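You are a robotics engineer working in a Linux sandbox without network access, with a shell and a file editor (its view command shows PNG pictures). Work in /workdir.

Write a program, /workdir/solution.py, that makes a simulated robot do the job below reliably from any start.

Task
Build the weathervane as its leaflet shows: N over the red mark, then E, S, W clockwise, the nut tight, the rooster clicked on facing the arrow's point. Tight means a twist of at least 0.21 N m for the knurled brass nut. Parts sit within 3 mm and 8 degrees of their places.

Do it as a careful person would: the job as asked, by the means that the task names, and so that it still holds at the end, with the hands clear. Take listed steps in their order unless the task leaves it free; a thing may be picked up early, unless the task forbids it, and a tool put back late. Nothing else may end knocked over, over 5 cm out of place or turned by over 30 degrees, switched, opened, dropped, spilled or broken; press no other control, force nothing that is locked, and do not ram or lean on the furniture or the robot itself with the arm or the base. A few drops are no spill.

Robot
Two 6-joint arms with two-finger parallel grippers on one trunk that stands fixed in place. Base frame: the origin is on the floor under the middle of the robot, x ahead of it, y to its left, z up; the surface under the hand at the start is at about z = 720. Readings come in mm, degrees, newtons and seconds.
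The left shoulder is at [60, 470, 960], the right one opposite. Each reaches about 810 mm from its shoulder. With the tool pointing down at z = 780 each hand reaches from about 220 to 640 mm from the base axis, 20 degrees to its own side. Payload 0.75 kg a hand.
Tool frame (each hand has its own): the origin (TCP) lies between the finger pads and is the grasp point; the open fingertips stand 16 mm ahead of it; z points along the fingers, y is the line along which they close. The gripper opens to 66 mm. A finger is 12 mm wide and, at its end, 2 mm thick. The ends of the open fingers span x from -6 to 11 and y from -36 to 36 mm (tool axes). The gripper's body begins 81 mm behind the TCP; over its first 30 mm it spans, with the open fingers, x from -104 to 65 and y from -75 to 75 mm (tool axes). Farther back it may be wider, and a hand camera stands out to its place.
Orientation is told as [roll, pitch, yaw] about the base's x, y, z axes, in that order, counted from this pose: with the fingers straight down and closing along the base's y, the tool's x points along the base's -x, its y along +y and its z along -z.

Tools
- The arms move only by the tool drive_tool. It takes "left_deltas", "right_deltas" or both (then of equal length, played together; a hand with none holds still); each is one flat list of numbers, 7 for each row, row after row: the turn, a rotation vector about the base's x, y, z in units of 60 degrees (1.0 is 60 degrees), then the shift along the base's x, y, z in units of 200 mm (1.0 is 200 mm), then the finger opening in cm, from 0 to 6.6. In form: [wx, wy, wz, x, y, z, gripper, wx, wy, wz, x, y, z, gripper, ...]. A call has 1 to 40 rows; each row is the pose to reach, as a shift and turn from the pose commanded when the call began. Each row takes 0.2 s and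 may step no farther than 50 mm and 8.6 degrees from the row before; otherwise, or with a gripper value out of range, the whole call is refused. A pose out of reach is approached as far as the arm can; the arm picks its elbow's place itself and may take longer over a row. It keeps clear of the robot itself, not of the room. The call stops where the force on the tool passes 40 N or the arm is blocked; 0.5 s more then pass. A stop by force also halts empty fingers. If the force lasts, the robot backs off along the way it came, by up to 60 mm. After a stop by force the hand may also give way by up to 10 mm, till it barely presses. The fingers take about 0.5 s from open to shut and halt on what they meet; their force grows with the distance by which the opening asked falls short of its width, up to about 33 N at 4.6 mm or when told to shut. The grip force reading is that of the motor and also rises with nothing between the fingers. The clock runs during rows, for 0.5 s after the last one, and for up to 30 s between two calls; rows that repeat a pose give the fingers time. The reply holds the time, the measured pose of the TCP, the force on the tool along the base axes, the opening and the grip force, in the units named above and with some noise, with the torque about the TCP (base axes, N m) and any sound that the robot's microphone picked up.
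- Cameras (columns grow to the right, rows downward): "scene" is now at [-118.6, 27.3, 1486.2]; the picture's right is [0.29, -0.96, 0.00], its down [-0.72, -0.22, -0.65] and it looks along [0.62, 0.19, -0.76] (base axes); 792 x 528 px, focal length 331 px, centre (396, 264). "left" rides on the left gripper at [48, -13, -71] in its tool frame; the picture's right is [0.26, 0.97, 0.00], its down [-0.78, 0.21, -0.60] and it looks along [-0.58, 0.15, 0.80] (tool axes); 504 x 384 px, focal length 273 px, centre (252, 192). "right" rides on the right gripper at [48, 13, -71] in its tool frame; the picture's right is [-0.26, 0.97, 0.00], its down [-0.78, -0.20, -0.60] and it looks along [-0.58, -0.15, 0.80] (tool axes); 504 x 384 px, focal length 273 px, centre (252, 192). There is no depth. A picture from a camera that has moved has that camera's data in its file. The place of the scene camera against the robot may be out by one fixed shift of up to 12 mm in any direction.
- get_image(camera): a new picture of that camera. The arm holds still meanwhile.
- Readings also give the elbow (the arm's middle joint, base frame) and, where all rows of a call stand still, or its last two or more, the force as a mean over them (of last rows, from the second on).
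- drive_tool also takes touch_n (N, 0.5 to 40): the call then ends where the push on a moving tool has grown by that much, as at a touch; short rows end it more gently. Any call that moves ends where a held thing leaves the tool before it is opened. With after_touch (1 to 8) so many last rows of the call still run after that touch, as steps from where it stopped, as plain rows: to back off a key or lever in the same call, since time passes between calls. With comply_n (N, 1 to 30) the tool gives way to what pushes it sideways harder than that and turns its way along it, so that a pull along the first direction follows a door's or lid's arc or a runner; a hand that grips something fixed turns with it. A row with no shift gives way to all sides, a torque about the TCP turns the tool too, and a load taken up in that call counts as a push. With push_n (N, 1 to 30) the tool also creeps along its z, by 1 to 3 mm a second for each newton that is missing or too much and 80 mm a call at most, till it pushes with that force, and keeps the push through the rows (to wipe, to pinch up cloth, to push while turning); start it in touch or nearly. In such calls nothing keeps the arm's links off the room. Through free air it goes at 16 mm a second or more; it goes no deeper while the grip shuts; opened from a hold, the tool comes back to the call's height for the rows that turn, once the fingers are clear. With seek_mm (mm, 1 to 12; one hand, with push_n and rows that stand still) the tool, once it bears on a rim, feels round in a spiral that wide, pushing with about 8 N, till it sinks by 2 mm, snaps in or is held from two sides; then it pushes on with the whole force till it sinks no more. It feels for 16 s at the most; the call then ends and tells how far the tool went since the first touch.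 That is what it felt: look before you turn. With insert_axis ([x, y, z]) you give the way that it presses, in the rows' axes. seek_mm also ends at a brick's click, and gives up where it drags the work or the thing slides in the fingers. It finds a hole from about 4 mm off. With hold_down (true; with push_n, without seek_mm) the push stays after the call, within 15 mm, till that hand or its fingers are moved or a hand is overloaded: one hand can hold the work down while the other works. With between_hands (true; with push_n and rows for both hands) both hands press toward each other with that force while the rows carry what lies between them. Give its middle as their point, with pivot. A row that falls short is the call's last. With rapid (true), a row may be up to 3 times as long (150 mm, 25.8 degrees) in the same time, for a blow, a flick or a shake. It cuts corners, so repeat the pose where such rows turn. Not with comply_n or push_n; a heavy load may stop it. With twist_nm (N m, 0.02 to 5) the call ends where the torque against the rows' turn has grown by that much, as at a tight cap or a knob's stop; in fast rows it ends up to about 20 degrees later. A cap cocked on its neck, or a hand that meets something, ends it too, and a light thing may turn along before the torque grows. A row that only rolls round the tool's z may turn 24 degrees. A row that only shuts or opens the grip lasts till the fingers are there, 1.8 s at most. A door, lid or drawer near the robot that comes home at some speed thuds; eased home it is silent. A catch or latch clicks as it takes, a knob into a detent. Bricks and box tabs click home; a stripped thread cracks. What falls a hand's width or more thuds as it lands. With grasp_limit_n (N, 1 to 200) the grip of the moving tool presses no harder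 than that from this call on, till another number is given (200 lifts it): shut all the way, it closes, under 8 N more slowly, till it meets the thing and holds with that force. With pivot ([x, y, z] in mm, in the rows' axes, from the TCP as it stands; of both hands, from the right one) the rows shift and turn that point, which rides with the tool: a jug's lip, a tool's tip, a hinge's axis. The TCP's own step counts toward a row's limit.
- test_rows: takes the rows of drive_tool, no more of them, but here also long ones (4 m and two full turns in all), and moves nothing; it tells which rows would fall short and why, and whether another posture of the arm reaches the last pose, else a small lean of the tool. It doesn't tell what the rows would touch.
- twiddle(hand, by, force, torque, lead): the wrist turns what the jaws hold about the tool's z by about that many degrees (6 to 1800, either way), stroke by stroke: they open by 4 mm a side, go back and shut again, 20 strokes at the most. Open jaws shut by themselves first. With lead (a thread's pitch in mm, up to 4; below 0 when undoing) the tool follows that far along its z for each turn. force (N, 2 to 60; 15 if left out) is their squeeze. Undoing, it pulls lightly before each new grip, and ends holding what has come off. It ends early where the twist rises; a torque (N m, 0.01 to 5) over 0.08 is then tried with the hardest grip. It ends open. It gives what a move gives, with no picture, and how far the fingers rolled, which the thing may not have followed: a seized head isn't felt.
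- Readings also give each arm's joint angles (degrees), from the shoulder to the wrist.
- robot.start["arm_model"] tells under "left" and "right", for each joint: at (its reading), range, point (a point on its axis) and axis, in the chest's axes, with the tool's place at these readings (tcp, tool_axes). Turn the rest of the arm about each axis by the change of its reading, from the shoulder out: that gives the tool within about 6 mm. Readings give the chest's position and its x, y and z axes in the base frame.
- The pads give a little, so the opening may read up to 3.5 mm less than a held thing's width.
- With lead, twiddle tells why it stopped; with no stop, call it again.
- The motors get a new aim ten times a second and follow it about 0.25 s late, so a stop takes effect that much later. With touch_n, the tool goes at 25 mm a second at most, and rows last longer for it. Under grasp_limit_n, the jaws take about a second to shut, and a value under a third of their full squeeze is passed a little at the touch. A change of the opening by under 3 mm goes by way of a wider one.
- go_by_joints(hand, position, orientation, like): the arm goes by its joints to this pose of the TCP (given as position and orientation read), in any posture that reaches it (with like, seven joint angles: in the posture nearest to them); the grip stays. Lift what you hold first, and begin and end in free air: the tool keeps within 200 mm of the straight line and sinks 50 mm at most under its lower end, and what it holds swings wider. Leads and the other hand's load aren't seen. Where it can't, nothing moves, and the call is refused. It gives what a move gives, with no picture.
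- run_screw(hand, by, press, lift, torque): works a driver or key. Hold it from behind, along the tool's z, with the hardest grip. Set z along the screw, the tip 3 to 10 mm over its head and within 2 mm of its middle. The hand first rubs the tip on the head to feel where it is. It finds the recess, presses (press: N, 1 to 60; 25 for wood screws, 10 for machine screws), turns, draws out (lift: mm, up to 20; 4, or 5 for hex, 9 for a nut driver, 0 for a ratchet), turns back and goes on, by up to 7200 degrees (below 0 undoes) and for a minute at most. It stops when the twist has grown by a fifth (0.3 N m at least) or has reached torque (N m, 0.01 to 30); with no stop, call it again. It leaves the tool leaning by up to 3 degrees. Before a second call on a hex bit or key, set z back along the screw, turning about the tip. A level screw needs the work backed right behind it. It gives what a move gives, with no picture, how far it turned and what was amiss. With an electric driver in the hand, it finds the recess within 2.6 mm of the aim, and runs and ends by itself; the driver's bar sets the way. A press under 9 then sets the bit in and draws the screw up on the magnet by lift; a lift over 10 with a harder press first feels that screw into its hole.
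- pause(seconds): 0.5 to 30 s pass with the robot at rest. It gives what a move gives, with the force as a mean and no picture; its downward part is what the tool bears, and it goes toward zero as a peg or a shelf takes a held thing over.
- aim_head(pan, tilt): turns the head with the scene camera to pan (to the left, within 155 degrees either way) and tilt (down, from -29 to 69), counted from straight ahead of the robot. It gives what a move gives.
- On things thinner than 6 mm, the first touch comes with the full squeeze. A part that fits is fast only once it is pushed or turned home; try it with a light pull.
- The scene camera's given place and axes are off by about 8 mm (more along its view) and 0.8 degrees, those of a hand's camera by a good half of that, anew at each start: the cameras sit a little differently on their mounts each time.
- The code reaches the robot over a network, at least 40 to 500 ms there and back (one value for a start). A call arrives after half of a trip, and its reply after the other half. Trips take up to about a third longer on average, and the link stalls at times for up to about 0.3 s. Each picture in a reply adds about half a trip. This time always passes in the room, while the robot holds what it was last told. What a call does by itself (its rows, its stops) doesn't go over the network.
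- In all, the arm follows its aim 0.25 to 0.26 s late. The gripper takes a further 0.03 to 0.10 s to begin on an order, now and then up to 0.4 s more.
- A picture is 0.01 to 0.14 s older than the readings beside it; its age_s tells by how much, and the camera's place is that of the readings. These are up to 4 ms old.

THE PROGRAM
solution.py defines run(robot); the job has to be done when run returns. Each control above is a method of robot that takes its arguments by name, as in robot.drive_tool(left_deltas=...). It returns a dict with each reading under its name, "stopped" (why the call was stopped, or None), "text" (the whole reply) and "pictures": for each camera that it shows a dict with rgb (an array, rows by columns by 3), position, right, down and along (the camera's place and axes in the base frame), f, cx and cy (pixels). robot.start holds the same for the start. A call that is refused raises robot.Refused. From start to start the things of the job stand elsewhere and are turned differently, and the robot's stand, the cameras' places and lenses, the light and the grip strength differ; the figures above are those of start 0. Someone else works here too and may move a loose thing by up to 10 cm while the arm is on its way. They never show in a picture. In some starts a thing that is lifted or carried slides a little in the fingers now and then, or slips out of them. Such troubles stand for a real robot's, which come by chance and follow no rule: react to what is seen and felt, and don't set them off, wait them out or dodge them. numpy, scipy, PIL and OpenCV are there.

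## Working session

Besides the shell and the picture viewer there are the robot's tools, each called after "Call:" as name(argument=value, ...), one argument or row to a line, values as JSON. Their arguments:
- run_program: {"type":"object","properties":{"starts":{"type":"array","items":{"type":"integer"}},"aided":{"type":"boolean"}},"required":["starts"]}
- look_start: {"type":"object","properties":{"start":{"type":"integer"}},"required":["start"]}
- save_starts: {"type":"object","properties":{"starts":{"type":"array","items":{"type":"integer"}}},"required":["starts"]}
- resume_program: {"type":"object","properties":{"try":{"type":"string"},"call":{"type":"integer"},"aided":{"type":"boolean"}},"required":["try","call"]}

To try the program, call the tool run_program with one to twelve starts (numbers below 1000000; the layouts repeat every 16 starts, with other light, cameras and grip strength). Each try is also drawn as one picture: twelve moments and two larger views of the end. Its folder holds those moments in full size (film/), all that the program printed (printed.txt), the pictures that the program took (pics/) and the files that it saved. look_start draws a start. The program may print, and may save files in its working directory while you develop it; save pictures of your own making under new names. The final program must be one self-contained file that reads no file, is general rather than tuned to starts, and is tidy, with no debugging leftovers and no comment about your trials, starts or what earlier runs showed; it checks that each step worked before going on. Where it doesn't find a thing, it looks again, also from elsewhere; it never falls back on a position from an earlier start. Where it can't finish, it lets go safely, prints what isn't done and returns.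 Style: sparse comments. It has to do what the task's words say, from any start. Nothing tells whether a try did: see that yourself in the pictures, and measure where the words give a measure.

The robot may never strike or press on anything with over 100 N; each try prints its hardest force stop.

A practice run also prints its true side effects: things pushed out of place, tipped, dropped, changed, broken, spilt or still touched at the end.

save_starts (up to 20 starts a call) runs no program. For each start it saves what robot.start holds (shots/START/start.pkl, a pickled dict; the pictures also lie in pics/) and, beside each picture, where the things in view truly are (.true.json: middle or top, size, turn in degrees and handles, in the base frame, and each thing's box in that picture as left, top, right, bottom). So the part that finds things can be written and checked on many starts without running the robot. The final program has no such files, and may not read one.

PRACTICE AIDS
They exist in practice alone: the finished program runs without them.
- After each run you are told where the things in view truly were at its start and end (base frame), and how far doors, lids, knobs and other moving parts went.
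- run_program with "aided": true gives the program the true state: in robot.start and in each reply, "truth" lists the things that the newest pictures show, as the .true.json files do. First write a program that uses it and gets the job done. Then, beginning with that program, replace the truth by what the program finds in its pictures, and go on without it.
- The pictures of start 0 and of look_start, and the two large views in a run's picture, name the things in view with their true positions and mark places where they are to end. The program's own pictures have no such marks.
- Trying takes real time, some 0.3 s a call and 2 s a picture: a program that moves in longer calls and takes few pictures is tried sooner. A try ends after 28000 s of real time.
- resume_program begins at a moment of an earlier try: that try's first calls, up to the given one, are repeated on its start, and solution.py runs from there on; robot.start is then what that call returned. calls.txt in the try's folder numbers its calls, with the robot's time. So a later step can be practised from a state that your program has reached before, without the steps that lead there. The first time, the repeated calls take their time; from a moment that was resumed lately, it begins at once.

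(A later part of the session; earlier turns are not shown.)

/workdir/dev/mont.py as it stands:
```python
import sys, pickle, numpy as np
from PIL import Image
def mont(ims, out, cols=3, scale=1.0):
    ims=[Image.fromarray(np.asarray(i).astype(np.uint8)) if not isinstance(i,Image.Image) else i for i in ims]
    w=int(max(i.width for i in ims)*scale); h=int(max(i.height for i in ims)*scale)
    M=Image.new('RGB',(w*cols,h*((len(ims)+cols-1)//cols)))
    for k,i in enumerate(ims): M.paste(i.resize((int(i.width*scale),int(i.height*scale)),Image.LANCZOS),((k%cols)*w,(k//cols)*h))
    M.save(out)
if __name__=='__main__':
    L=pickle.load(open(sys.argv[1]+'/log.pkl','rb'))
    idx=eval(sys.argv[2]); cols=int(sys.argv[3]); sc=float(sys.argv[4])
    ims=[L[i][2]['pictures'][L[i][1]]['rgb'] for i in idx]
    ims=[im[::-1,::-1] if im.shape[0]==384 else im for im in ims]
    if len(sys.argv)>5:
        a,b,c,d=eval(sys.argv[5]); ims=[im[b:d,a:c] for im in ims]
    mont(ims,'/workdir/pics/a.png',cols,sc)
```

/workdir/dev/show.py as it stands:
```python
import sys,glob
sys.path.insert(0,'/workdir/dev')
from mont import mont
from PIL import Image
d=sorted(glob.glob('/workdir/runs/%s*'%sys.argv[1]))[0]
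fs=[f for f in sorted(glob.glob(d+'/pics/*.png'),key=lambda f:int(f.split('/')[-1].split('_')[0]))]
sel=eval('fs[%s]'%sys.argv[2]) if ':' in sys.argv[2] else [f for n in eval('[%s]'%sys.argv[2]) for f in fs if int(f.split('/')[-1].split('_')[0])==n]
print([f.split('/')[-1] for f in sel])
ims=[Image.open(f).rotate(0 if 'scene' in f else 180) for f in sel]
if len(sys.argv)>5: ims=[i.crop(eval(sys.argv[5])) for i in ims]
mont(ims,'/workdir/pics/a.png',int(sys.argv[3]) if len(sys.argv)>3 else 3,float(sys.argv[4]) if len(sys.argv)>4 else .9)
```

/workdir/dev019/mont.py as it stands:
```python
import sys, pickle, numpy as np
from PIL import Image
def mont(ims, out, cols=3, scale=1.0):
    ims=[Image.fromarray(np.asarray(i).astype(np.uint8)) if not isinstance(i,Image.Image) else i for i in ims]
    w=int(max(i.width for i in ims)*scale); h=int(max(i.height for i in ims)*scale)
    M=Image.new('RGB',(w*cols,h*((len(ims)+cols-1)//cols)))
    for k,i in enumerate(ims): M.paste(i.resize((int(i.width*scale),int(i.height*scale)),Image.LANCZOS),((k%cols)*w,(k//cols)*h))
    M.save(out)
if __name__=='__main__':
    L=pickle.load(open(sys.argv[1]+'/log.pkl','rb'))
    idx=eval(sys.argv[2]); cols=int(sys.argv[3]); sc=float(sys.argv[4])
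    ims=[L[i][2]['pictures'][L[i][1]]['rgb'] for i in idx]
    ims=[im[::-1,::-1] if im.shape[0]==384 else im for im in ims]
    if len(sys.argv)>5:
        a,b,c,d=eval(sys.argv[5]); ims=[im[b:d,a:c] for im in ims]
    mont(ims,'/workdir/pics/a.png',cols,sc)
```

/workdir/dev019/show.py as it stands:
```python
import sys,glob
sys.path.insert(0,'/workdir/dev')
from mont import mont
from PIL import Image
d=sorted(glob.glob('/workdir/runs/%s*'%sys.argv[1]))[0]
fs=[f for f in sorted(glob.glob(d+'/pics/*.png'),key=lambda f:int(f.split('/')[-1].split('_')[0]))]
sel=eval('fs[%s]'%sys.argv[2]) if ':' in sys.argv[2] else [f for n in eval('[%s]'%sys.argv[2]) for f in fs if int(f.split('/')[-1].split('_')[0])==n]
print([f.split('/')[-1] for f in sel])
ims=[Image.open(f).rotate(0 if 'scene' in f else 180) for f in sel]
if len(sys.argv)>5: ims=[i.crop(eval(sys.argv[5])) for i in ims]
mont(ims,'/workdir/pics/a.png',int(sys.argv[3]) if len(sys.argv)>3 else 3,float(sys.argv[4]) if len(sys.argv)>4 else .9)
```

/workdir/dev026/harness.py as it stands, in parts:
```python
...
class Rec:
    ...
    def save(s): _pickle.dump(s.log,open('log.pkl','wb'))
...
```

Call:
run_program(
  starts=[51,52,53,54,55,56,57,58,59,60,61,62],
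)

```text
start 51: the program ran to its end; ended at 901 s after 269 calls; force stops 0; side effects: none; picture: runs/026_start51/film.png
truly, at the start (base frame, mm): weathervane base middle [490.0, 61.0, 832.0], turned -88.0 degrees; louvred cupola middle [358.0, 13.0, 755.0], turned 27.0 degrees; copper roof middle [496.0, 278.0, 746.0], turned -88.0 degrees; large copper ball middle [370.0, 86.0, 743.0], turned -88.0 degrees; compass cross middle [366.0, 225.0, 737.0], turned -88.0 degrees; small copper ball middle [534.0, -30.0, 739.0], turned 16.0 degrees; north letter middle [328.0, -76.0, 754.0], turned -88.0 degrees; east letter middle [393.0, -143.0, 754.0], turned -88.0 degrees; south letter middle [330.0, -145.0, 754.0], turned -88.0 degrees; west letter middle [390.0, -73.0, 754.0], turned -88.0 degrees; vane arrow middle [370.0, -257.0, 737.0], turned 4.0 degrees; knurled brass nut middle [463.0, -179.0, 736.0], turned 166.0 degrees; painted rooster middle [466.0, -100.0, 777.0], turned -88.0 degrees; grey parts board middle [422.0, 57.0, 731.0], turned -88.0 degrees; single flag base middle [640.0, 125.0, 741.0], turned -90.0 degrees
truly, at the end (base frame, mm): weathervane base middle [492.0, 68.0, 831.0], turned -86.0 degrees; louvred cupola middle [492.0, 68.0, 775.0], turned -86.0 degrees; copper roof middle [492.0, 68.0, 818.0], turned -86.0 degrees; large copper ball middle [414.0, 52.0, 745.0], turned 174.0 degrees; compass cross middle [364.0, 224.0, 737.0], turned -88.0 degrees; small copper ball middle [533.0, -14.0, 739.0], turned 19.0 degrees; north letter middle [334.0, -76.0, 754.0], turned -88.0 degrees; east letter middle [399.0, -143.0, 754.0], turned -88.0 degrees; south letter middle [337.0, -146.0, 754.0], turned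 -87.0 degrees; west letter middle [395.0, -74.0, 754.0], turned -88.0 degrees; vane arrow middle [370.0, -257.0, 737.0], turned 4.0 degrees; knurled brass nut middle [471.0, -165.0, 736.0], turned 169.0 degrees; painted rooster middle [471.0, -100.0, 777.0], turned -86.0 degrees; long-staffed vintage flag cloth middle [623.0, 555.0, 1067.0]
truly, parts that move: table tool drawer slides from 0 (shut) to 300 (open) mm: 0 at the start, 0 to 0 on the way, 0 at the end
Setback: the large ball slipped out of the right hand
Setback: no grip brings the large ball to its place
Setback: no grip brings the large ball to its place
Setback: no grip brings the large ball to its place
Setback: no grip brings the large ball to its place
Setback: no grip brings the large ball to its place
Giving up: no grip brings the large ball to its place
Not done: the large ball isn't on
Not done: the cross isn't on
Not done: the small ball isn't on
Not done: the nut isn't on
Not done: the nut isn't known to be tight
Not done: the N isn't in its slot
Not done: the E isn't in its slot
Not done: the S isn't in its slot
Not done: the W isn't in its slot
Not done: the arrow isn't on
Not done: the rooster isn't on

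start 52: the program ran to its end; ended at 1045 s after 333 calls; force stops 0; side effects: vane ball on the floor; picture: runs/026_start52/film.png
truly, at the start (base frame, mm): weathervane base middle [478.0, 106.0, 831.0], turned -15.0 degrees; louvred cupola middle [306.0, 117.0, 755.0], turned -180.0 degrees; copper roof middle [536.0, 311.0, 746.0], turned 47.0 degrees; large copper ball middle [363.0, 44.0, 743.0], turned 134.0 degrees; compass cross middle [370.0, 280.0, 737.0], turned -90.0 degrees; small copper ball middle [259.0, -15.0, 730.0], turned 162.0 degrees; north letter middle [323.0, -20.0, 754.0], turned -90.0 degrees; east letter middle [385.0, -90.0, 754.0], turned -90.0 degrees; south letter middle [323.0, -90.0, 754.0], turned -90.0 degrees; west letter middle [385.0, -20.0, 754.0], turned -90.0 degrees; vane arrow middle [422.0, -76.0, 746.0], turned -93.0 degrees; knurled brass nut middle [265.0, 40.0, 727.0], turned -129.0 degrees; painted rooster middle [460.0, -49.0, 777.0], turned -90.0 degrees; grey parts board middle [420.0, 110.0, 730.0], turned -90.0 degrees
truly, at the end (base frame, mm): weathervane base middle [461.0, 171.0, 831.0], turned -31.0 degrees; louvred cupola middle [461.0, 171.0, 775.0], turned 149.0 degrees; copper roof middle [461.0, 171.0, 818.0], turned 59.0 degrees; compass cross middle [370.0, 280.0, 737.0], turned -90.0 degrees; small copper ball middle [259.0, -15.0, 730.0], turned 162.0 degrees; north letter middle [323.0, -20.0, 754.0], turned -90.0 degrees; east letter middle [385.0, -90.0, 754.0], turned -90.0 degrees; south letter middle [323.0, -90.0, 754.0], turned -90.0 degrees; west letter middle [385.0, -20.0, 754.0], turned -90.0 degrees; vane arrow middle [422.0, -76.0, 746.0], turned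 -93.0 degrees; knurled brass nut middle [265.0, 40.0, 727.0], turned -129.0 degrees; painted rooster middle [460.0, -49.0, 777.0], turned -90.0 degrees; long-staffed vintage flag cloth middle [624.0, 655.0, 1067.0]
truly, parts that move: table tool drawer slides from 0 (shut) to 300 (open) mm: 0 at the start, 0 to 0 on the way, 0 at the end
Setback: the large ball slipped out of the left hand
Setback: the large ball is nowhere to be seen
Setback: the large ball is nowhere to be seen
Setback: the large ball is nowhere to be seen
Setback: the large ball is nowhere to be seen
Giving up: the large ball is nowhere to be seen
Not done: the large ball isn't on
Not done: the cross isn't on
Not done: the small ball isn't on
Not done: the nut isn't on
Not done: the nut isn't known to be tight
Not done: the N isn't in its slot
Not done: the E isn't in its slot
Not done: the S isn't in its slot
Not done: the W isn't in its slot
Not done: the arrow isn't on
Not done: the rooster isn't on

start 53: the program ran to its end; ended at 1323 s after 580 calls; force stops 0; side effects: none; picture: runs/026_start53/film.png
truly, at the start (base frame, mm): weathervane base middle [486.0, 16.0, 831.0], turned -89.0 degrees; louvred cupola middle [505.0, 137.0, 755.0], turned -89.0 degrees; copper roof middle [589.0, 258.0, 742.0], turned 91.0 degrees; large copper ball middle [494.0, 237.0, 743.0], turned -88.0 degrees; compass cross middle [365.0, 185.0, 737.0], turned -89.0 degrees; small copper ball middle [313.0, -50.0, 739.0], turned 78.0 degrees; north letter middle [321.0, -115.0, 754.0], turned -89.0 degrees; east letter middle [383.0, -185.0, 754.0], turned -89.0 degrees; south letter middle [321.0, -185.0, 754.0], turned -89.0 degrees; west letter middle [383.0, -115.0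, 754.0], turned -89.0 degrees; vane arrow middle [523.0, -143.0, 746.0], turned -89.0 degrees; knurled brass nut middle [414.0, -245.0, 736.0], turned 10.0 degrees; painted rooster middle [458.0, -143.0, 777.0], turned -89.0 degrees; grey parts board middle [416.0, 16.0, 730.0], turned -89.0 degrees; single flag base middle [640.0, 125.0, 741.0], turned -90.0 degrees
truly, at the end (base frame, mm): weathervane base middle [360.0, 77.0, 831.0], turned -148.0 degrees; louvred cupola middle [360.0, 77.0, 775.0], turned -148.0 degrees; copper roof middle [361.0, 77.0, 818.0], turned 32.0 degrees; large copper ball middle [360.0, 77.0, 849.0], turned 133.0 degrees; compass cross middle [360.0, 78.0, 871.0], turned 31.0 degrees; small copper ball middle [360.0, 78.0, 889.0], turned -41.0 degrees; north letter middle [327.0, 134.0, 892.0], turned -58.0 degrees; east letter middle [417.0, 112.0, 892.0], turned -149.0 degrees; south letter middle [395.0, 21.0, 892.0], turned -59.0 degrees; west letter middle [304.0, 44.0, 892.0], turned -149.0 degrees; vane arrow middle [360.0, 78.0, 934.0], turned -149.0 degrees; knurled brass nut middle [360.0, 77.0, 906.0], turned -133.0 degrees; painted rooster middle [361.0, 81.0, 988.0], turned -149.0 degrees; long-staffed vintage flag cloth middle [624.0, 555.0, 1067.0]
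truly, parts that move: table tool drawer slides from 0 (shut) to 300 (open) mm: 0 at the start, 0 to 0 on the way, 0 at the end

start 54: the program ran to its end; ended at 1390 s after 631 calls; force stops 0; side effects: none; picture: runs/026_start54/film.png
truly, at the start (base frame, mm): weathervane base middle [488.0, 133.0, 832.0], turned -88.0 degrees; louvred cupola middle [503.0, 254.0, 755.0], turned -88.0 degrees; copper roof middle [584.0, 368.0, 742.0], turned 72.0 degrees; large copper ball middle [264.0, 48.0, 734.0], turned -51.0 degrees; compass cross middle [362.0, 298.0, 737.0], turned -88.0 degrees; small copper ball middle [378.0, 180.0, 739.0], turned -128.0 degrees; north letter middle [326.0, -3.0, 755.0], turned -88.0 degrees; east letter middle [390.0, -71.0, 755.0], turned -88.0 degrees; south letter middle [328.0, -73.0, 755.0], turned -88.0 degrees; west letter middle [388.0, -1.0, 754.0], turned -88.0 degrees; vane arrow middle [529.0, -26.0, 746.0], turned -88.0 degrees; knurled brass nut middle [279.0, -72.0, 732.0], turned -143.0 degrees; painted rooster middle [464.0, -27.0, 777.0], turned -88.0 degrees; grey parts board middle [418.0, 130.0, 731.0], turned -88.0 degrees; single flag base middle [640.0, 225.0, 741.0], turned -90.0 degrees
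truly, at the end (base frame, mm): weathervane base middle [458.0, 132.0, 831.0], turned -119.0 degrees; louvred cupola middle [459.0, 132.0, 775.0], turned -120.0 degrees; copper roof middle [459.0, 132.0, 818.0], turned -119.0 degrees; large copper ball middle [458.0, 132.0, 849.0], turned 97.0 degrees; compass cross middle [458.0, 132.0, 871.0], turned 61.0 degrees; small copper ball middle [458.0, 132.0, 889.0], turned -172.0 degrees; north letter middle [401.0, 164.0, 892.0], turned -29.0 degrees; east letter middle [490.0, 189.0, 892.0], turned -119.0 degrees; south letter middle [516.0, 100.0, 892.0], turned -30.0 degrees; west letter middle [426.0, 74.0, 892.0], turned -120.0 degrees; vane arrow middle [458.0, 131.0, 934.0], turned -118.0 degrees; knurled brass nut middle [458.0, 132.0, 906.0], turned -76.0 degrees; painted rooster middle [462.0, 132.0, 988.0], turned -118.0 degrees; long-staffed vintage flag cloth middle [623.0, 655.0, 1067.0]

start 55: the program ran to its end; ended at 1753 s after 806 calls; force stops 0; side effects: none; picture: runs/026_start55/film.png
truly, at the start (base frame, mm): weathervane base middle [490.0, 10.0, 831.0], turned -90.0 degrees; louvred cupola middle [507.0, 219.0, 755.0], turned 83.0 degrees; copper roof middle [604.0, 239.0, 743.0], turned 30.0 degrees; large copper ball middle [537.0, 107.0, 743.0], turned 159.0 degrees; compass cross middle [370.0, 180.0, 737.0], turned -90.0 degrees; small copper ball middle [266.0, -248.0, 730.0], turned 42.0 degrees; north letter middle [323.0, -120.0, 754.0], turned -90.0 degrees; east letter middle [385.0, -190.0, 754.0], turned -90.0 degrees; south letter middle [323.0, -190.0, 754.0], turned -90.0 degrees; west letter middle [385.0, -120.0, 754.0], turned -90.0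 degrees; vane arrow middle [531.0, -177.0, 746.0], turned 94.0 degrees; knurled brass nut middle [452.0, -283.0, 727.0], turned -173.0 degrees; painted rooster middle [460.0, -149.0, 777.0], turned -90.0 degrees; grey parts board middle [420.0, 10.0, 730.0], turned -90.0 degrees; single flag base middle [640.0, 125.0, 741.0], turned -90.0 degrees
truly, at the end (base frame, mm): weathervane base middle [339.0, 30.0, 831.0], turned -91.0 degrees; louvred cupola middle [339.0, 30.0, 775.0], turned 1.0 degrees; copper roof middle [339.0, 30.0, 818.0], turned -1.0 degrees; large copper ball middle [339.0, 30.0, 849.0], turned 68.0 degrees; compass cross middle [339.0, 30.0, 871.0], turned 179.0 degrees; small copper ball middle [339.0, 30.0, 889.0], turned -41.0 degrees; north letter middle [273.0, 31.0, 892.0], turned -1.0 degrees; east letter middle [340.0, 95.0, 892.0], turned -91.0 degrees; south letter middle [405.0, 28.0, 892.0], turned -1.0 degrees; west letter middle [338.0, -36.0, 892.0], turned -91.0 degrees; vane arrow middle [339.0, 30.0, 934.0], turned -93.0 degrees; knurled brass nut middle [339.0, 30.0, 906.0], turned -135.0 degrees; painted rooster middle [340.0, 33.0, 988.0], turned -93.0 degrees; long-staffed vintage flag cloth middle [624.0, 555.0, 1067.0]
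truly, parts that move: table tool drawer slides from 0 (shut) to 300 (open) mm: 0 at the start, 0 to 0 on the way, 0 at the end
Setback: the E has shifted too far in the fingers
Setback: the E has shifted too far in the fingers

start 56: the program ran to its end; ended at 1460 s after 697 calls; force stops 0; side effects: none; picture: runs/026_start56/film.png
truly, at the start (base frame, mm): weathervane base middle [481.0, 12.0, 831.0], turned -89.0 degrees; louvred cupola middle [498.0, 132.0, 755.0], turned -89.0 degrees; copper roof middle [555.0, 237.0, 745.0], turned 166.0 degrees; large copper ball middle [572.0, 135.0, 734.0], turned 172.0 degrees; compass cross middle [357.0, 179.0, 737.0], turned -89.0 degrees; small copper ball middle [495.0, -95.0, 739.0], turned -163.0 degrees; north letter middle [317.0, -122.0, 754.0], turned -89.0 degrees; east letter middle [381.0, -191.0, 754.0], turned -89.0 degrees; south letter middle [319.0, -192.0, 754.0], turned -89.0 degrees; west letter middle [379.0, -121.0, 754.0], turned -89.0 degrees; vane arrow middle [290.0, -130.0, 746.0], turned 89.0 degrees; knurled brass nut middle [356.0, 26.0, 736.0], turned -47.0 degrees; painted rooster middle [455.0, -148.0, 777.0], turned -89.0 degrees; grey parts board middle [411.0, 10.0, 730.0], turned -89.0 degrees; single flag base middle [640.0, 125.0, 741.0], turned -90.0 degrees
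truly, at the end (base frame, mm): weathervane base middle [323.0, -17.0, 831.0], turned -103.0 degrees; louvred cupola middle [324.0, -18.0, 775.0], turned -103.0 degrees; copper roof middle [323.0, -18.0, 818.0], turned 169.0 degrees; large copper ball middle [324.0, -18.0, 849.0], turned 55.0 degrees; compass cross middle [323.0, -18.0, 871.0], turned 167.0 degrees; small copper ball middle [323.0, -18.0, 889.0], turned 102.0 degrees; north letter middle [259.0, -3.0, 892.0], turned -13.0 degrees; east letter middle [338.0, 47.0, 892.0], turned -103.0 degrees; south letter middle [388.0, -32.0, 892.0], turned -13.0 degrees; west letter middle [308.0, -82.0, 892.0], turned -103.0 degrees; vane arrow middle [323.0, -18.0, 934.0], turned -103.0 degrees; knurled brass nut middle [323.0, -17.0, 906.0], turned 130.0 degrees; painted rooster middle [322.0, -15.0, 988.0], turned -104.0 degrees; long-staffed vintage flag cloth middle [624.0, 555.0, 1067.0]
truly, parts that move: table tool drawer slides from 0 (shut) to 300 (open) mm: 0 at the start, 0 to 0 on the way, 0 at the end

start 57: the program ran to its end; ended at 1245 s after 612 calls; force stops 1, the hardest at 40 N; side effects: none; picture: runs/026_start57/film.png
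truly, at the start (base frame, mm): weathervane base middle [540.0, 160.0, 831.0], turned -90.0 degrees; louvred cupola middle [585.0, 283.0, 755.0], turned -179.0 degrees; copper roof middle [555.0, 380.0, 746.0], turned -90.0 degrees; large copper ball middle [331.0, -99.0, 743.0], turned 130.0 degrees; compass cross middle [420.0, 330.0, 737.0], turned -90.0 degrees; small copper ball middle [306.0, 131.0, 730.0], turned -35.0 degrees; north letter middle [373.0, 30.0, 754.0], turned -90.0 degrees; east letter middle [435.0, -40.0, 754.0], turned -90.0 degrees; south letter middle [373.0, -40.0, 754.0], turned -90.0 degrees; west letter middle [435.0, 30.0, 754.0], turned -90.0 degrees; vane arrow middle [575.0, 0.0, 746.0], turned -90.0 degrees; knurled brass nut middle [379.0, 197.0, 736.0], turned -131.0 degrees; painted rooster middle [510.0, 1.0, 777.0], turned -90.0 degrees; grey parts board middle [470.0, 160.0, 730.0], turned -90.0 degrees
truly, at the end (base frame, mm): weathervane base middle [550.0, 255.0, 831.0], turned -78.0 degrees; louvred cupola middle [551.0, 255.0, 775.0], turned 13.0 degrees; copper roof middle [550.0, 255.0, 818.0], turned -77.0 degrees; large copper ball middle [550.0, 255.0, 849.0], turned 54.0 degrees; compass cross middle [550.0, 255.0, 871.0], turned -168.0 degrees; small copper ball middle [550.0, 255.0, 889.0], turned -98.0 degrees; north letter middle [486.0, 241.0, 892.0], turned 12.0 degrees; east letter middle [537.0, 319.0, 892.0], turned -78.0 degrees; south letter middle [615.0, 269.0, 892.0], turned 13.0 degrees; west letter middle [564.0, 191.0, 892.0], turned -78.0 degrees; vane arrow middle [551.0, 255.0, 934.0], turned -78.0 degrees; knurled brass nut middle [550.0, 255.0, 906.0], turned 112.0 degrees; painted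 rooster middle [553.0, 258.0, 988.0], turned -78.0 degrees
truly, parts that move: table tool drawer slides from 0 (shut) to 300 (open) mm: 0 at the start, 0 to 0 on the way, 0 at the end

start 58: the program ran to its end; ended at 1398 s after 707 calls; force stops 0; side effects: none; picture: runs/026_start58/film.png
truly, at the start (base frame, mm): weathervane base middle [449.0, 124.0, 831.0], turned 42.0 degrees; louvred cupola middle [410.0, 241.0, 755.0], turned -45.0 degrees; copper roof middle [384.0, 360.0, 745.0], turned 120.0 degrees; large copper ball middle [420.0, -122.0, 734.0], turned -55.0 degrees; compass cross middle [276.0, 177.0, 737.0], turned -45.0 degrees; small copper ball middle [574.0, 96.0, 739.0], turned 115.0 degrees; north letter middle [455.0, -68.0, 754.0], turned -45.0 degrees; east letter middle [548.0, -74.0, 754.0], turned -45.0 degrees; south letter middle [504.0, -118.0, 754.0], turned -45.0 degrees; west letter middle [499.0, -25.0, 754.0], turned -45.0 degrees; vane arrow middle [510.0, -83.0, 746.0], turned 133.0 degrees; knurled brass nut middle [363.0, -23.0, 736.0], turned 134.0 degrees; painted rooster middle [572.0, 8.0, 777.0], turned -45.0 degrees; grey parts board middle [431.0, 92.0, 730.0], turned -45.0 degrees; single flag base middle [505.0, 329.0, 741.0], turned -45.0 degrees
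truly, at the end (base frame, mm): weathervane base middle [338.0, 92.0, 831.0], turned -25.0 degrees; louvred cupola middle [338.0, 92.0, 775.0], turned 155.0 degrees; copper roof middle [338.0, 92.0, 818.0], turned -114.0 degrees; large copper ball middle [337.0, 92.0, 849.0], turned -34.0 degrees; compass cross middle [338.0, 92.0, 871.0], turned -115.0 degrees; small copper ball middle [338.0, 92.0, 889.0], turned 84.0 degrees; north letter middle [310.0, 32.0, 892.0], turned 65.0 degrees; east letter middle [278.0, 120.0, 892.0], turned -24.0 degrees; south letter middle [365.0, 152.0, 892.0], turned 65.0 degrees; west letter middle [398.0, 64.0, 892.0], turned -25.0 degrees; vane arrow middle [338.0, 92.0, 934.0], turned -20.0 degrees; knurled brass nut middle [338.0, 92.0, 906.0], turned 59.0 degrees; painted rooster middle [337.0, 95.0, 988.0], turned -20.0 degrees; long-staffed vintage flag cloth middle [190.0, 621.0, 1067.0]; long-staffed vintage flag middle [170.0, 753.0, 1012.0], turned -81.0 degrees; single flag base middle [505.0, 329.0, 741.0], turned -45.0 degrees
truly, parts that move: table tool drawer slides from 0 (shut) to 300 (open) mm: 0 at the start, 0 to 0 on the way, 0 at the end

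start 59: the program ran to its end; ended at 1671 s after 658 calls; force stops 0; side effects: none; picture: runs/026_start59/film.png
truly, at the start (base frame, mm): weathervane base middle [482.0, -5.0, 831.0], turned -90.0 degrees; louvred cupola middle [502.0, 115.0, 755.0], turned -90.0 degrees; copper roof middle [497.0, 215.0, 746.0], turned -90.0 degrees; large copper ball middle [607.0, 257.0, 734.0], turned -156.0 degrees; compass cross middle [362.0, 165.0, 737.0], turned -90.0 degrees; small copper ball middle [578.0, 168.0, 730.0], turned -18.0 degrees; north letter middle [315.0, -135.0, 754.0], turned -90.0 degrees; east letter middle [377.0, -205.0, 754.0], turned -90.0 degrees; south letter middle [315.0, -205.0, 754.0], turned -90.0 degrees; west letter middle [377.0, -135.0, 754.0], turned -90.0 degrees; vane arrow middle [517.0, -165.0, 746.0], turned -90.0 degrees; knurled brass nut middle [393.0, -48.0, 736.0], turned 111.0 degrees; painted rooster middle [452.0, -164.0, 777.0], turned -90.0 degrees; grey parts board middle [412.0, -5.0, 730.0], turned -90.0 degrees; single flag base middle [640.0, 125.0, 741.0], turned -90.0 degrees; small navy stick flag middle [722.0, 215.0, 723.0], turned -92.0 degrees
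truly, at the end (base frame, mm): weathervane base middle [327.0, 11.0, 831.0], turned -108.0 degrees; louvred cupola middle [328.0, 11.0, 775.0], turned 162.0 degrees; copper roof middle [327.0, 11.0, 818.0], turned -107.0 degrees; large copper ball middle [327.0, 11.0, 849.0], turned 126.0 degrees; compass cross middle [328.0, 11.0, 871.0], turned 161.0 degrees; small copper ball middle [328.0, 11.0, 889.0], turned -43.0 degrees; north letter middle [265.0, 32.0, 892.0], turned -19.0 degrees; east letter middle [349.0, 73.0, 892.0], turned -109.0 degrees; south letter middle [390.0, -11.0, 892.0], turned -18.0 degrees; west letter middle [306.0, -52.0, 892.0], turned -109.0 degrees; vane arrow middle [327.0, 11.0, 934.0], turned -108.0 degrees; knurled brass nut middle [327.0, 11.0, 906.0], turned -9.0 degrees; painted rooster middle [327.0, 12.0, 989.0], turned -108.0 degrees; long-staffed vintage flag cloth middle [624.0, 555.0, 1067.0]
truly, parts that move: table tool drawer slides from 0 (shut) to 300 (open) mm: 0 at the start, 0 to 0 on the way, 0 at the end
Setback: the small ball isn't where it was
Setback: the fingers didn't get the small ball

start 60: the program ran to its end; ended at 1296 s after 558 calls; force stops 0; side effects: none; picture: runs/026_start60/film.png
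truly, at the start (base frame, mm): weathervane base middle [445.0, 177.0, 831.0], turned -45.0 degrees; louvred cupola middle [375.0, 276.0, 755.0], turned -45.0 degrees; copper roof middle [346.0, 366.0, 746.0], turned -137.0 degrees; large copper ball middle [508.0, 296.0, 734.0], turned -36.0 degrees; compass cross middle [240.0, 212.0, 737.0], turned -45.0 degrees; small copper ball middle [384.0, 22.0, 739.0], turned -144.0 degrees; north letter middle [419.0, -33.0, 754.0], turned -45.0 degrees; east letter middle [513.0, -39.0, 754.0], turned -45.0 degrees; south letter middle [469.0, -83.0, 754.0], turned -45.0 degrees; west letter middle [463.0, 11.0, 754.0], turned -45.0 degrees; vane arrow middle [583.0, 88.0, 746.0], turned -45.0 degrees; knurled brass nut middle [519.0, -148.0, 729.0], turned 110.0 degrees; painted rooster middle [537.0, 43.0, 777.0], turned -45.0 degrees; single flag base middle [470.0, 364.0, 741.0], turned -45.0 degrees; small navy stick flag middle [464.0, 486.0, 723.0], turned -47.0 degrees; small navy stick flag cloth middle [558.0, 468.0, 721.0]
truly, at the end (base frame, mm): weathervane base middle [398.0, 157.0, 831.0], turned -75.0 degrees; louvred cupola middle [398.0, 157.0, 775.0], turned -74.0 degrees; copper roof middle [398.0, 157.0, 818.0], turned 15.0 degrees; large copper ball middle [398.0, 157.0, 849.0], turned -111.0 degrees; compass cross middle [399.0, 157.0, 871.0], turned 15.0 degrees; small copper ball middle [399.0, 157.0, 889.0], turned 127.0 degrees; north letter middle [335.0, 140.0, 892.0], turned 13.0 degrees; east letter middle [382.0, 221.0, 892.0], turned -75.0 degrees; south letter middle [463.0, 174.0, 892.0], turned 15.0 degrees; west letter middle [415.0, 93.0, 892.0], turned -75.0 degrees; vane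 arrow middle [398.0, 157.0, 934.0], turned -75.0 degrees; knurled brass nut middle [398.0, 157.0, 906.0], turned 158.0 degrees; painted rooster middle [398.0, 159.0, 989.0], turned -75.0 degrees; long-staffed vintage flag cloth middle [155.0, 656.0, 1067.0]; single flag base middle [470.0, 364.0, 741.0], turned -45.0 degrees
truly, parts that move: table tool drawer slides from 0 (shut) to 300 (open) mm: 0 at the start, 0 to 0 on the way, 0 at the end

start 61: the program ran to its end; ended at 1307 s after 631 calls; force stops 0; side effects: none; picture: runs/026_start61/film.png
truly, at the start (base frame, mm): weathervane base middle [481.0, 141.0, 831.0], turned -45.0 degrees; louvred cupola middle [410.0, 240.0, 755.0], turned -45.0 degrees; copper roof middle [368.0, 334.0, 746.0], turned -139.0 degrees; large copper ball middle [425.0, -95.0, 743.0], turned 173.0 degrees; compass cross middle [276.0, 177.0, 737.0], turned -45.0 degrees; small copper ball middle [379.0, 1.0, 739.0], turned -173.0 degrees; north letter middle [455.0, -69.0, 754.0], turned -45.0 degrees; east letter middle [548.0, -74.0, 754.0], turned -45.0 degrees; south letter middle [504.0, -118.0, 754.0], turned -45.0 degrees; west letter middle [499.0, -25.0, 754.0], turned -45.0 degrees; vane arrow middle [619.0, 53.0, 746.0], turned -45.0 degrees; knurled brass nut middle [493.0, 28.0, 736.0], turned -130.0 degrees; painted rooster middle [572.0, 8.0, 777.0], turned -45.0 degrees; grey parts board middle [431.0, 92.0, 730.0], turned -45.0 degrees; single flag base middle [506.0, 329.0, 741.0], turned -45.0 degrees; table tool drawer middle [362.0, 192.0, 608.0], slid to 0.0 (shut 0.0, open 300.0)
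truly, at the end (base frame, mm): weathervane base middle [345.0, 66.0, 831.0], turned -33.0 degrees; louvred cupola middle [344.0, 66.0, 775.0], turned 147.0 degrees; copper roof middle [345.0, 66.0, 818.0], turned 57.0 degrees; large copper ball middle [345.0, 66.0, 849.0], turned 132.0 degrees; compass cross middle [345.0, 66.0, 871.0], turned 56.0 degrees; small copper ball middle [345.0, 67.0, 889.0], turned 0.0 degrees; north letter middle [308.0, 11.0, 892.0], turned 56.0 degrees; east letter middle [290.0, 102.0, 892.0], turned -32.0 degrees; south letter middle [382.0, 120.0, 892.0], turned 56.0 degrees; west letter middle [400.0, 29.0, 892.0], turned -34.0 degrees; vane arrow middle [345.0, 66.0, 934.0], turned -33.0 degrees; knurled brass nut middle [345.0, 66.0, 906.0], turned -178.0 degrees; painted rooster middle [344.0, 66.0, 989.0], turned -33.0 degrees; long-staffed vintage flag cloth middle [190.0, 621.0, 1067.0]
truly, parts that move: table tool drawer slides from 0 (shut) to 300 (open) mm: 0 at the start, 0 to 0 on the way, 0 at the end

start 62: the program ran to its end; ended at 1420 s after 647 calls; force stops 0; side effects: none; picture: runs/026_start62/film.png
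truly, at the start (base frame, mm): weathervane base middle [436.0, 84.0, 831.0], turned -131.0 degrees; louvred cupola middle [410.0, 241.0, 755.0], turned -45.0 degrees; copper roof middle [402.0, 405.0, 740.0], turned -118.0 degrees; large copper ball middle [463.0, -135.0, 743.0], turned 8.0 degrees; compass cross middle [276.0, 177.0, 737.0], turned -45.0 degrees; small copper ball middle [607.0, -132.0, 732.0], turned 151.0 degrees; north letter middle [455.0, -68.0, 754.0], turned -45.0 degrees; east letter middle [548.0, -74.0, 754.0], turned -45.0 degrees; south letter middle [504.0, -118.0, 754.0], turned -45.0 degrees; west letter middle [499.0, -25.0, 754.0], turned -45.0 degrees; vane arrow middle [619.0, 53.0, 746.0], turned -45.0 degrees; knurled brass nut middle [399.0, -45.0, 736.0], turned 173.0 degrees; painted rooster middle [572.0, 8.0, 777.0], turned -45.0 degrees; grey parts board middle [431.0, 92.0, 730.0], turned -45.0 degrees; single flag base middle [505.0, 329.0, 741.0], turned -45.0 degrees
truly, at the end (base frame, mm): weathervane base middle [290.0, 117.0, 831.0], turned -148.0 degrees; louvred cupola middle [289.0, 117.0, 775.0], turned 33.0 degrees; copper roof middle [290.0, 117.0, 818.0], turned 33.0 degrees; large copper ball middle [290.0, 117.0, 849.0], turned -23.0 degrees; compass cross middle [289.0, 117.0, 871.0], turned 123.0 degrees; small copper ball middle [290.0, 117.0, 889.0], turned -97.0 degrees; north letter middle [253.0, 172.0, 892.0], turned -57.0 degrees; east letter middle [345.0, 153.0, 892.0], turned -147.0 degrees; south letter middle [326.0, 62.0, 892.0], turned -55.0 degrees; west letter middle [234.0, 81.0, 892.0], turned -147.0 degrees; vane arrow middle [290.0, 116.0, 934.0], turned -147.0 degrees;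 knurled brass nut middle [290.0, 117.0, 906.0], turned -1.0 degrees; painted rooster middle [293.0, 116.0, 988.0], turned -147.0 degrees; long-staffed vintage flag cloth middle [190.0, 621.0, 1067.0]; long-staffed vintage flag middle [170.0, 753.0, 1012.0], turned -81.0 degrees; single flag base middle [505.0, 329.0, 741.0], turned -45.0 degrees
truly, parts that move: table tool drawer slides from 0 (shut) to 300 (open) mm: 0 at the start, 0 to 0 on the way, 0 at the end
```

View /workdir/runs/026_start51/film.png

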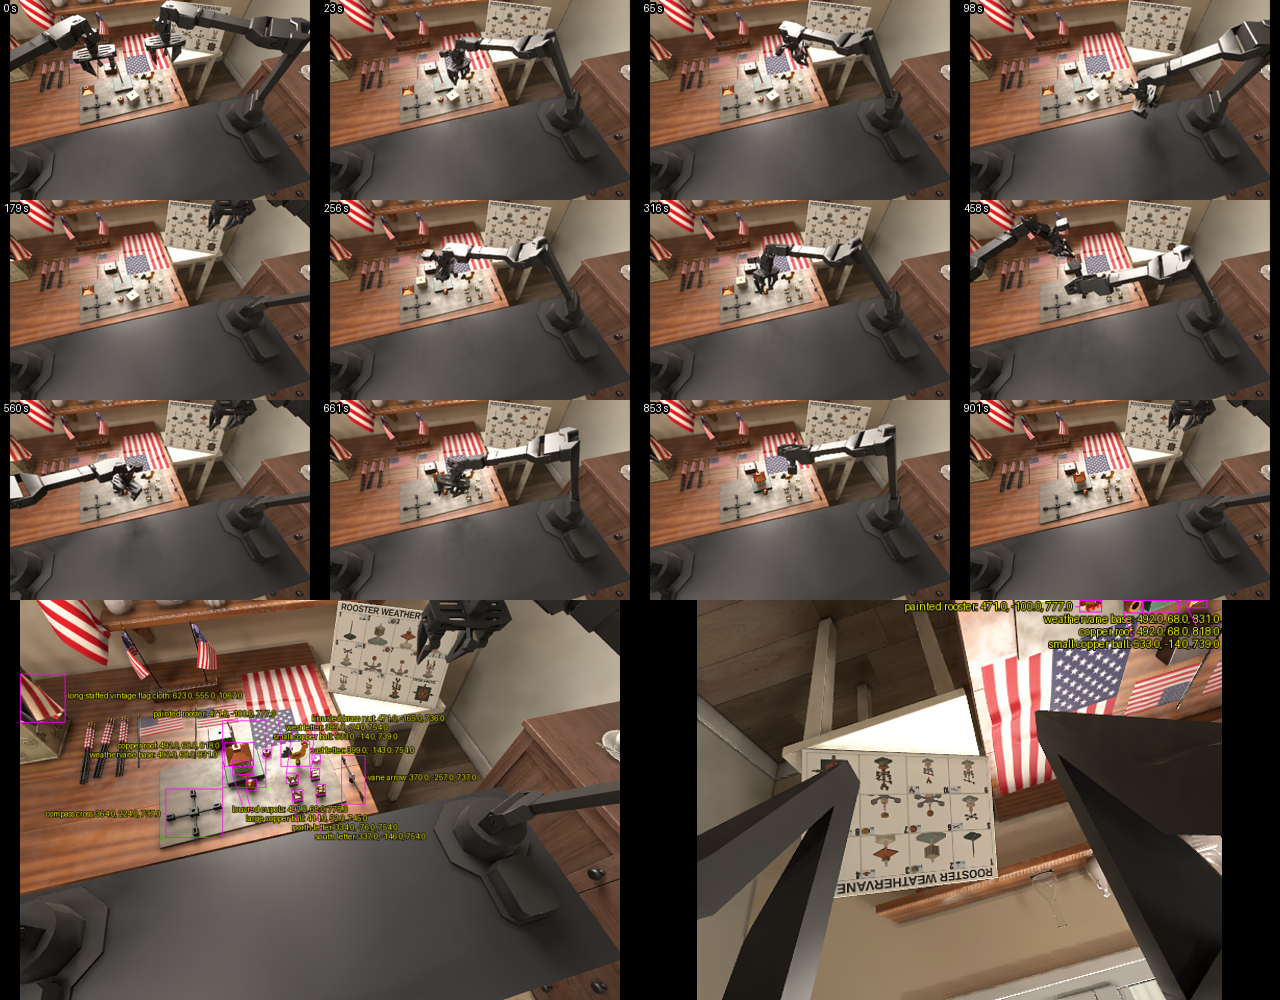

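```bash
cd /workdir/runs/026_start51; ls; ls pics | wc -l; ls pics | grep png | tr '\n' ' ' | cut -c1-1500; echo; ls film; sed -n 135,185p calls.txt | awk '{printf "%s:%s%s ", $1,$2,substr($4,1,1)}'; cat ../026_start51/printed.txt | head -3
```

```text
calls.txt
film
film.png
pics
printed.txt
solution.py
202
000_left.png 000_right.png 000_scene.png 006_scene.png 009_left.png 013_right.png 017_left.png 020_left.png 022_left.png 025_left.png 028_left.png 032_right.png 034_right.png 037_right.png 040_right.png 043_right.png 046_right.png 048_right.png 053_left.png 057_right.png 060_right.png 062_right.png 066_left.png 079_left.png 082_left.png 088_left.png 092_right.png 100_right.png 107_scene.png 109_left.png 111_left.png 113_left.png 116_left.png 118_left.png 121_right.png 124_right.png 126_right.png 128_right.png 131_right.png 135_left.png 145_left.png 147_left.png 149_right.png 150_left.png 154_right.png 155_left.png 170_right.png 171_left.png 174_left.png 182_left.png 184_left.png 186_right.png 187_left.png 193_right.png 194_left.png 207_right.png 208_left.png 212_scene.png 214_left.png 216_left.png 218_left.png 220_left.png 223_left.png 226_right.png 228_right.png 230_right.png 232_right.png 235_right.png 238_scene.png 240_left.png 242_left.png 244_left.png 246_left.png 248_left.png 252_right.png 254_right.png 256_right.png 258_right.png 260_right.png 263_scene.png 265_left.png 267_left.png 269_left.png 271_left.png 273_left.png 276_right.png 279_right.png 281_right.png 283_right.png 285_right.png 288_scene.png 290_left.png 292_left.png 294_left.png 296_left.png 298_left.png 301_right.png 304_right.png 306_right.png 308_right.png 310_right.png 

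00_0s.png
01_23s.png
02_65s.png
03_98s.png
04_179s.png
05_256s.png
06_316s.png
07_458s.png
08_560s.png
09_661s.png
10_853s.png
11_901s.png
135:411.6d 136:417.5d 137:418.7d 138:420.2d 139:422.1d 140:422.5g 141:423.1g 142:429.1d 143:432.1d 144:432.4g 145:434.7d 146:436.4d 147:438.3d 148:440.1d 149:441.6d 150:443.9d 151:444.2g 152:449.1d 153:449.5g 154:455.8d 155:456.1g 156:456.7g 157:458.4d 158:460.3d 159:462.2d 160:464.1d 161:464.4g 162:465.0g 163:466.7d 164:468.9d 165:471.6d 166:473.5d 167:475.4d 168:477.3d 169:479.6d 170:483.6d 171:484.9d 172:486.8d 173:488.7d 174:489.0g 175:489.6g 176:524.0d 177:530.0d 178:530.4g 179:536.0d 180:536.4g 181:544.4d 182:544.8g 183:547.1d 184:547.4g 185:553.8d Setback: the large ball slipped out of the right hand
Setback: no grip brings the large ball to its place
Setback: no grip brings the large ball to its place
```

```bash
cd /workdir/dev; python3 show.py 026_start51 "170,171,174,182,184,186,187,193,194,207,208,216" 4 0.62; ls ../runs/026_start52/pics | grep png | tr '\n' ' ' | cut -c1-1200
```

```text
['170_right.png', '171_left.png', '174_left.png', '182_left.png', '184_left.png', '186_right.png', '187_left.png', '193_right.png', '194_left.png', '207_right.png', '208_left.png', '216_left.png']
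000_left.png 000_right.png 000_scene.png 006_scene.png 009_left.png 013_right.png 017_left.png 020_left.png 022_left.png 025_left.png 027_left.png 031_right.png 034_right.png 036_right.png 040_right.png 043_right.png 046_right.png 050_left.png 054_right.png 057_right.png 061_left.png 063_left.png 067_right.png 069_right.png 072_right.png 076_left.png 096_left.png 099_right.png 103_left.png 114_left.png 116_left.png 119_right.png 120_left.png 123_right.png 124_left.png 138_right.png 139_left.png 143_left.png 151_left.png 153_left.png 155_right.png 156_left.png 158_right.png 159_left.png 176_right.png 177_left.png 180_left.png 189_left.png 195_scene.png 197_left.png 199_left.png 201_left.png 204_left.png 206_left.png 209_right.png 211_right.png 213_right.png 217_right.png 219_right.png 222_left.png 225_left.png 228_right.png 231_left.png 234_left.png 237_scene.png 239_left.png 241_left.png 243_left.png 245_left.png 247_left.png 251_right.png 253_right.png 255_right.png 258_right.png 260_right.png 264_left.png 266_left.png 269_right.png 272_left.png 275_left.png 279_left.png 281_left.png 283_scene.png 285_left.png 287_left.png 289_left.png 291_left.png 293_left.png 296_right.png 299_r
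```

View /workdir/pics/a.png

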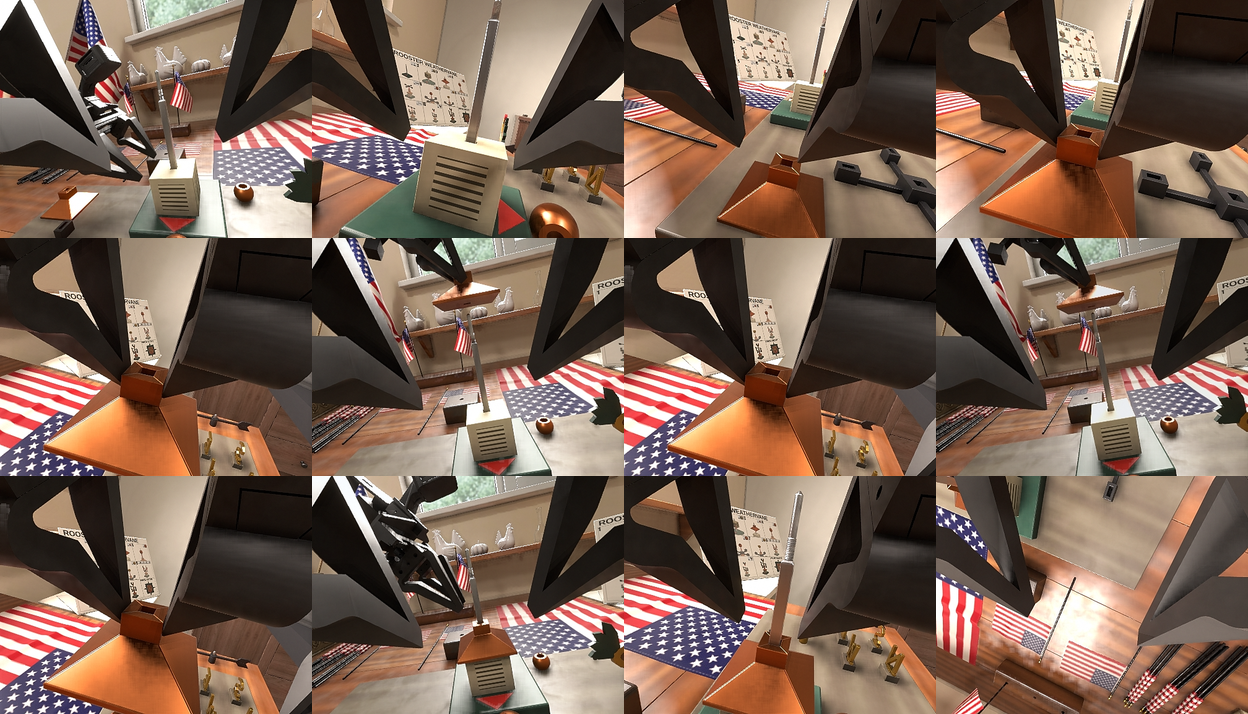

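```bash
cd /workdir/dev; python3 show.py 026_start51 "66,79,82,88,92,100" 3 0.8; cp ../pics/a.png ../pics/b.png; python3 show.py 026_start52 "180,189" 3 0.8; python3 -c "
from PIL import Image
a=Image.open('/workdir/pics/b.png');b=Image.open('/workdir/pics/a.png');c=Image.new('RGB',(a.width,a.height+b.height));c.paste(a,(0,0));c.paste(b,(0,a.height));c.save('/workdir/pics/a.png')"; cd ../runs; sed -n 50,92p 026_start51/calls.txt | awk '{printf "%s:%s%s ", $1,$2,substr($4,1,2)}'; echo; sed -n 138,168p 026_start52/calls.txt | awk '{printf "%s:%s%s ", $1,$2,substr($4,1,2)}'; grep -B3 -A1 "large ball slipped" 023_start38/trace.txt | cut -c1-200; grep -h -A1 "took large" 02[34]*/trace.txt | grep -v "^--" | cut -c1-150 | sed 's/ [LR]\.[a-zA-Z]*:[-0-9]*//g' | paste - - | cut -c1-200
```

```text
['066_left.png', '079_left.png', '082_left.png', '088_left.png', '092_right.png', '100_right.png']
['180_left.png', '189_left.png']
50:187.4dr 51:189.3dr 52:191.2dr 53:193.1dr 54:194.8dr 55:196.6dr 56:198.5dr 57:200.4dr 58:202.3dr 59:204.7dr 60:205.2ge 61:212.6dr 62:213.0ge 63:215.4dr 64:217.7dr 65:218.9dr 66:221.2dr 67:223.1dr 68:223.5ge 69:229.7dr 70:235.4dr 71:235.8ge 72:238.2dr 73:240.0dr 74:241.9dr 75:243.8dr 76:245.2dr 77:247.5dr 78:247.9ge 79:251.6dr 80:252.7go 81:254.2dr 82:256.0dr 83:261.0dr 84:261.3ge 85:266.3dr 86:266.6ge 87:269.4dr 88:269.7ge 89:274.0dr 90:274.4ge 91:277.5dr 92:277.9ge 
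138:356.2dr 139:357.9dr 140:359.6dr 141:361.2dr 142:363.0dr 143:366.8dr 144:367.9dr 145:369.5dr 146:371.1dr 147:371.2ge 148:371.4ge 149:380.3dr 150:385.9dr 151:386.0ge 152:387.8dr 153:389.2dr 154:390.9dr 155:392.5dr 156:394.1dr 157:395.3dr 158:397.3dr 159:397.4ge 160:400.4dr 161:401.3go 162:402.9dr 163:404.5dr 164:409.4dr 165:409.5ge 166:414.0dr 167:414.1ge 168:423.1dr [179 471s 2020r] == step 4 cpu 319
[185 496s 2055r] took large ball L25 w36 x0(0.3) open 34.2 L.lar:79 L.N:- L.S:- L.W:- err [-1.  -0.3  0.3]
[186 498s 2058r] !! drive_tool ['stopped in row 7 (left hand): the held thing left the tool; the commanded pose is now the measured one']
[187 499s 2059r] RAISE the large ball slipped out of the left hand 
[187 499s 2059r] TROUBLE None  [None, None]
[157 435s 1677r] took large ball L25 w36 x0(0.0) open 33.5 err [-0.4 -0.4  0.6]	[159 438s 1683r]  lifted in hand [-0.3 -0.4  0.6 -0.5 -0.1 -1.1] 33.5
[149 423s 1756r] took large ball L25 w36 x0(0.0) open 33.9 err [-1.4  0.9  0.1]	[151 425s 1760r]  lifted in hand [ 0.1 -0.   0.3 -0.6 -0.2 -0.3] 33.9
[158 421s 1753r] took large ball L25 w36 x0(0.0) open 32.1 err [-1.3 -0.5  0.4]	[160 423s 1757r]  lifted in hand [-0.   0.1  0.5  0.4 -0.1 -1.6] 32.1
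[146 376s 1794r] took large ball L25 w36 x0(0.0) open 32.0 err [-1.1 -0.7 -0.3]	[148 378s 1799r]  lifted in hand [-0.6  0.  -0.2  0.1 -0.7 -0.4] 32.0
[173 450s 2406r] took large ball R40 w36 x0(2.0) open 32.1 err [0.5 1.2 0.1]	[175 452s 2409r]  lifted in hand [-0.7 -0.2  0.4 -0.2  0.9 -1.1] 32.1
[190 639s 2410r] took large ball L20 w36 x0(1.3) open 33.4 err [ 0.   1.1 -0.3]	[192 641s 2415r]  lifted in hand [ 0.4 -0.1  0.5  0.1 -0.4 -1.8] 33.4
[178 479s 2171r] took large ball R25 w36 x0(0.1) open 34.4 err [ 0.2  0.3 -0. ]	[180 481s 2176r]  lifted in hand [ 0.3  0.2  0.6  1.1 -1.5  0.6] 34.4
[164 476s 1843r] took large ball L25 w36 x0(0.0) open 34.1 err [-0.4  0.4 -0.1]	[166 478s 1847r]  lifted in hand [-0.2  0.3  0.4  0.8 -0.8 -1.1] 34.1
[143 412s 1732r] took large ball L25 w36 x0(0.0) open 32.0 err [0.1 0.4 0.1]	[145 415s 1738r]  lifted in hand [ 0.3  0.2  0.1  0.1  0.1 -1.7] 32.0
[158 392s 1775r] took large ball R25 w36 x0(0.0) open 32.4 err [0.3 0.  0.4]	[160 394s 1781r]  lifted in hand [ 0.3 -0.5  1.   0.5  1.   2.6] 32.4
[165 439s 1891r] took large ball R30 w36 x0(-0.0) open 34.2 err [-0.3  0.3  0.1]	[167 441s 1895r]  lifted in hand [ 0.2 -0.8  0.   0.6 -0.5  1.4] 34.2
[185 496s 2055r] took large ball L25 w36 x0(0.3) open 34.2 err [-1.  -0.3  0.3]	[186 498s 2058r] !! drive_tool ['stopped in row 7 (left hand): the held thing left the tool; the commanded pose is now t
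[221 596s 2190r] took large ball L25 w36 x0(0.0) open 32.0 err [ 0.6 -0.8  0.7]	[223 598s 2194r]  lifted in hand [-0.2  0.1  1.  -0.2  0.3 -1.1] 32.0
[178 492s 1487r] took large ball L25 w36 x0(0.0) open 33.9 err [1.  1.3 1. ]	[180 494s 1492r]  lifted in hand [ 1.5 -0.3  1.5 -0.4 -0.3  1. ] 33.9
[181 479s 1452r] took large ball L25 w36 x0(0.0) open 34.0 err [-0.5 -0.1 -0.1]	[183 481s 1456r]  lifted in hand [-0.3  0.6  0.4 -0.3 -0.2 -1.2] 34.0
[178 455s 1621r] took large ball L25 w36 x0(0.0) open 34.3 err [ 0.1 -0.3  0.3]	[180 457s 1624r]  lifted in hand [ 0.1  0.1  0.9  0.3 -0.2  1. ] 34.3
[197 484s 1680r] took large ball R25 w36 x0(0.0) open 33.4 err [ 0.2 -0.  -0.5]	[199 486s 1685r]  lifted in hand [ 0.1 -0.3  0.3  0.6 -0.6  1.5] 33.4
[79 247s 1062r] took large ball R15 w36 x0(-0.4) open 32.1 err [-0.5  0.3  0.1]	[81 249s 1067r]  lifted in hand [-0.2 -0.1  0.4 -0.3  0.2  2.2] 32.3
[214 548s 1492r] took large ball R25 w36 x0(0.0) open 34.4 err [0.2 0.1 0.1]	[216 550s 1496r]  lifted in hand [-0.1 -0.3 -0.   0.3 -0.2  2.1] 34.4
[156 478s 1530r] took large ball L25 w36 x0(0.0) open 33.3 err [-1.3  1.5  0.3]	[158 480s 1535r]  lifted in hand [ 0.4  1.8  1.1 -0.6  0.2  1.8] 33.3
[162 387s 1390r] took large ball L25 w36 x0(0.0) open 31.9 err [-0.9 -0.1  0.6]	[164 389s 1393r]  lifted in hand [-0.7 -0.5  0.6  0.1 -0.2 -1.4] 31.9
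[155 435s 1369r] took large ball L25 w36 x0(0.0) open 31.8 err [-0.5  0.1  0.3]	[157 438s 1373r]  lifted in hand [-0.7 -0.1  0.3 -0.  -0.7 -1.6] 31.8
[176 465s 1641r] took large ball R25 w36 x0(2.2) open 34.2 err [-0.6  0.1  0.7]	[178 467s 1645r]  lifted in hand [-0.1 -1.2  0.4 -0.3  0.6 -0.4] 34.2
[201 621s 2050r] took large ball R30 w36 x0(-0.0) open 34.4 err [-0.   0.4  0.2]	[203 624s 2054r]  lifted in hand [ 0.3 -0.3  0.4  0.4 -1.3  0.6] 34.4
[162 420s 1527r] took large ball R25 w36 x0(0.2) open 31.8 err [-2.  -2.  -0.4]	[164 422s 1531r]  lifted in hand [ 0.9 -1.7 -0.5  0.5 -2.1  1.2] 31.8
[183 518s 1690r] took large ball R40 w36 x0(0.4) open 33.8 err [ 0.7 -0.4  0.7]	[185 520s 1694r]  lifted in hand [0.1 0.  1.2 0.2 0.5 0.3] 33.8
```

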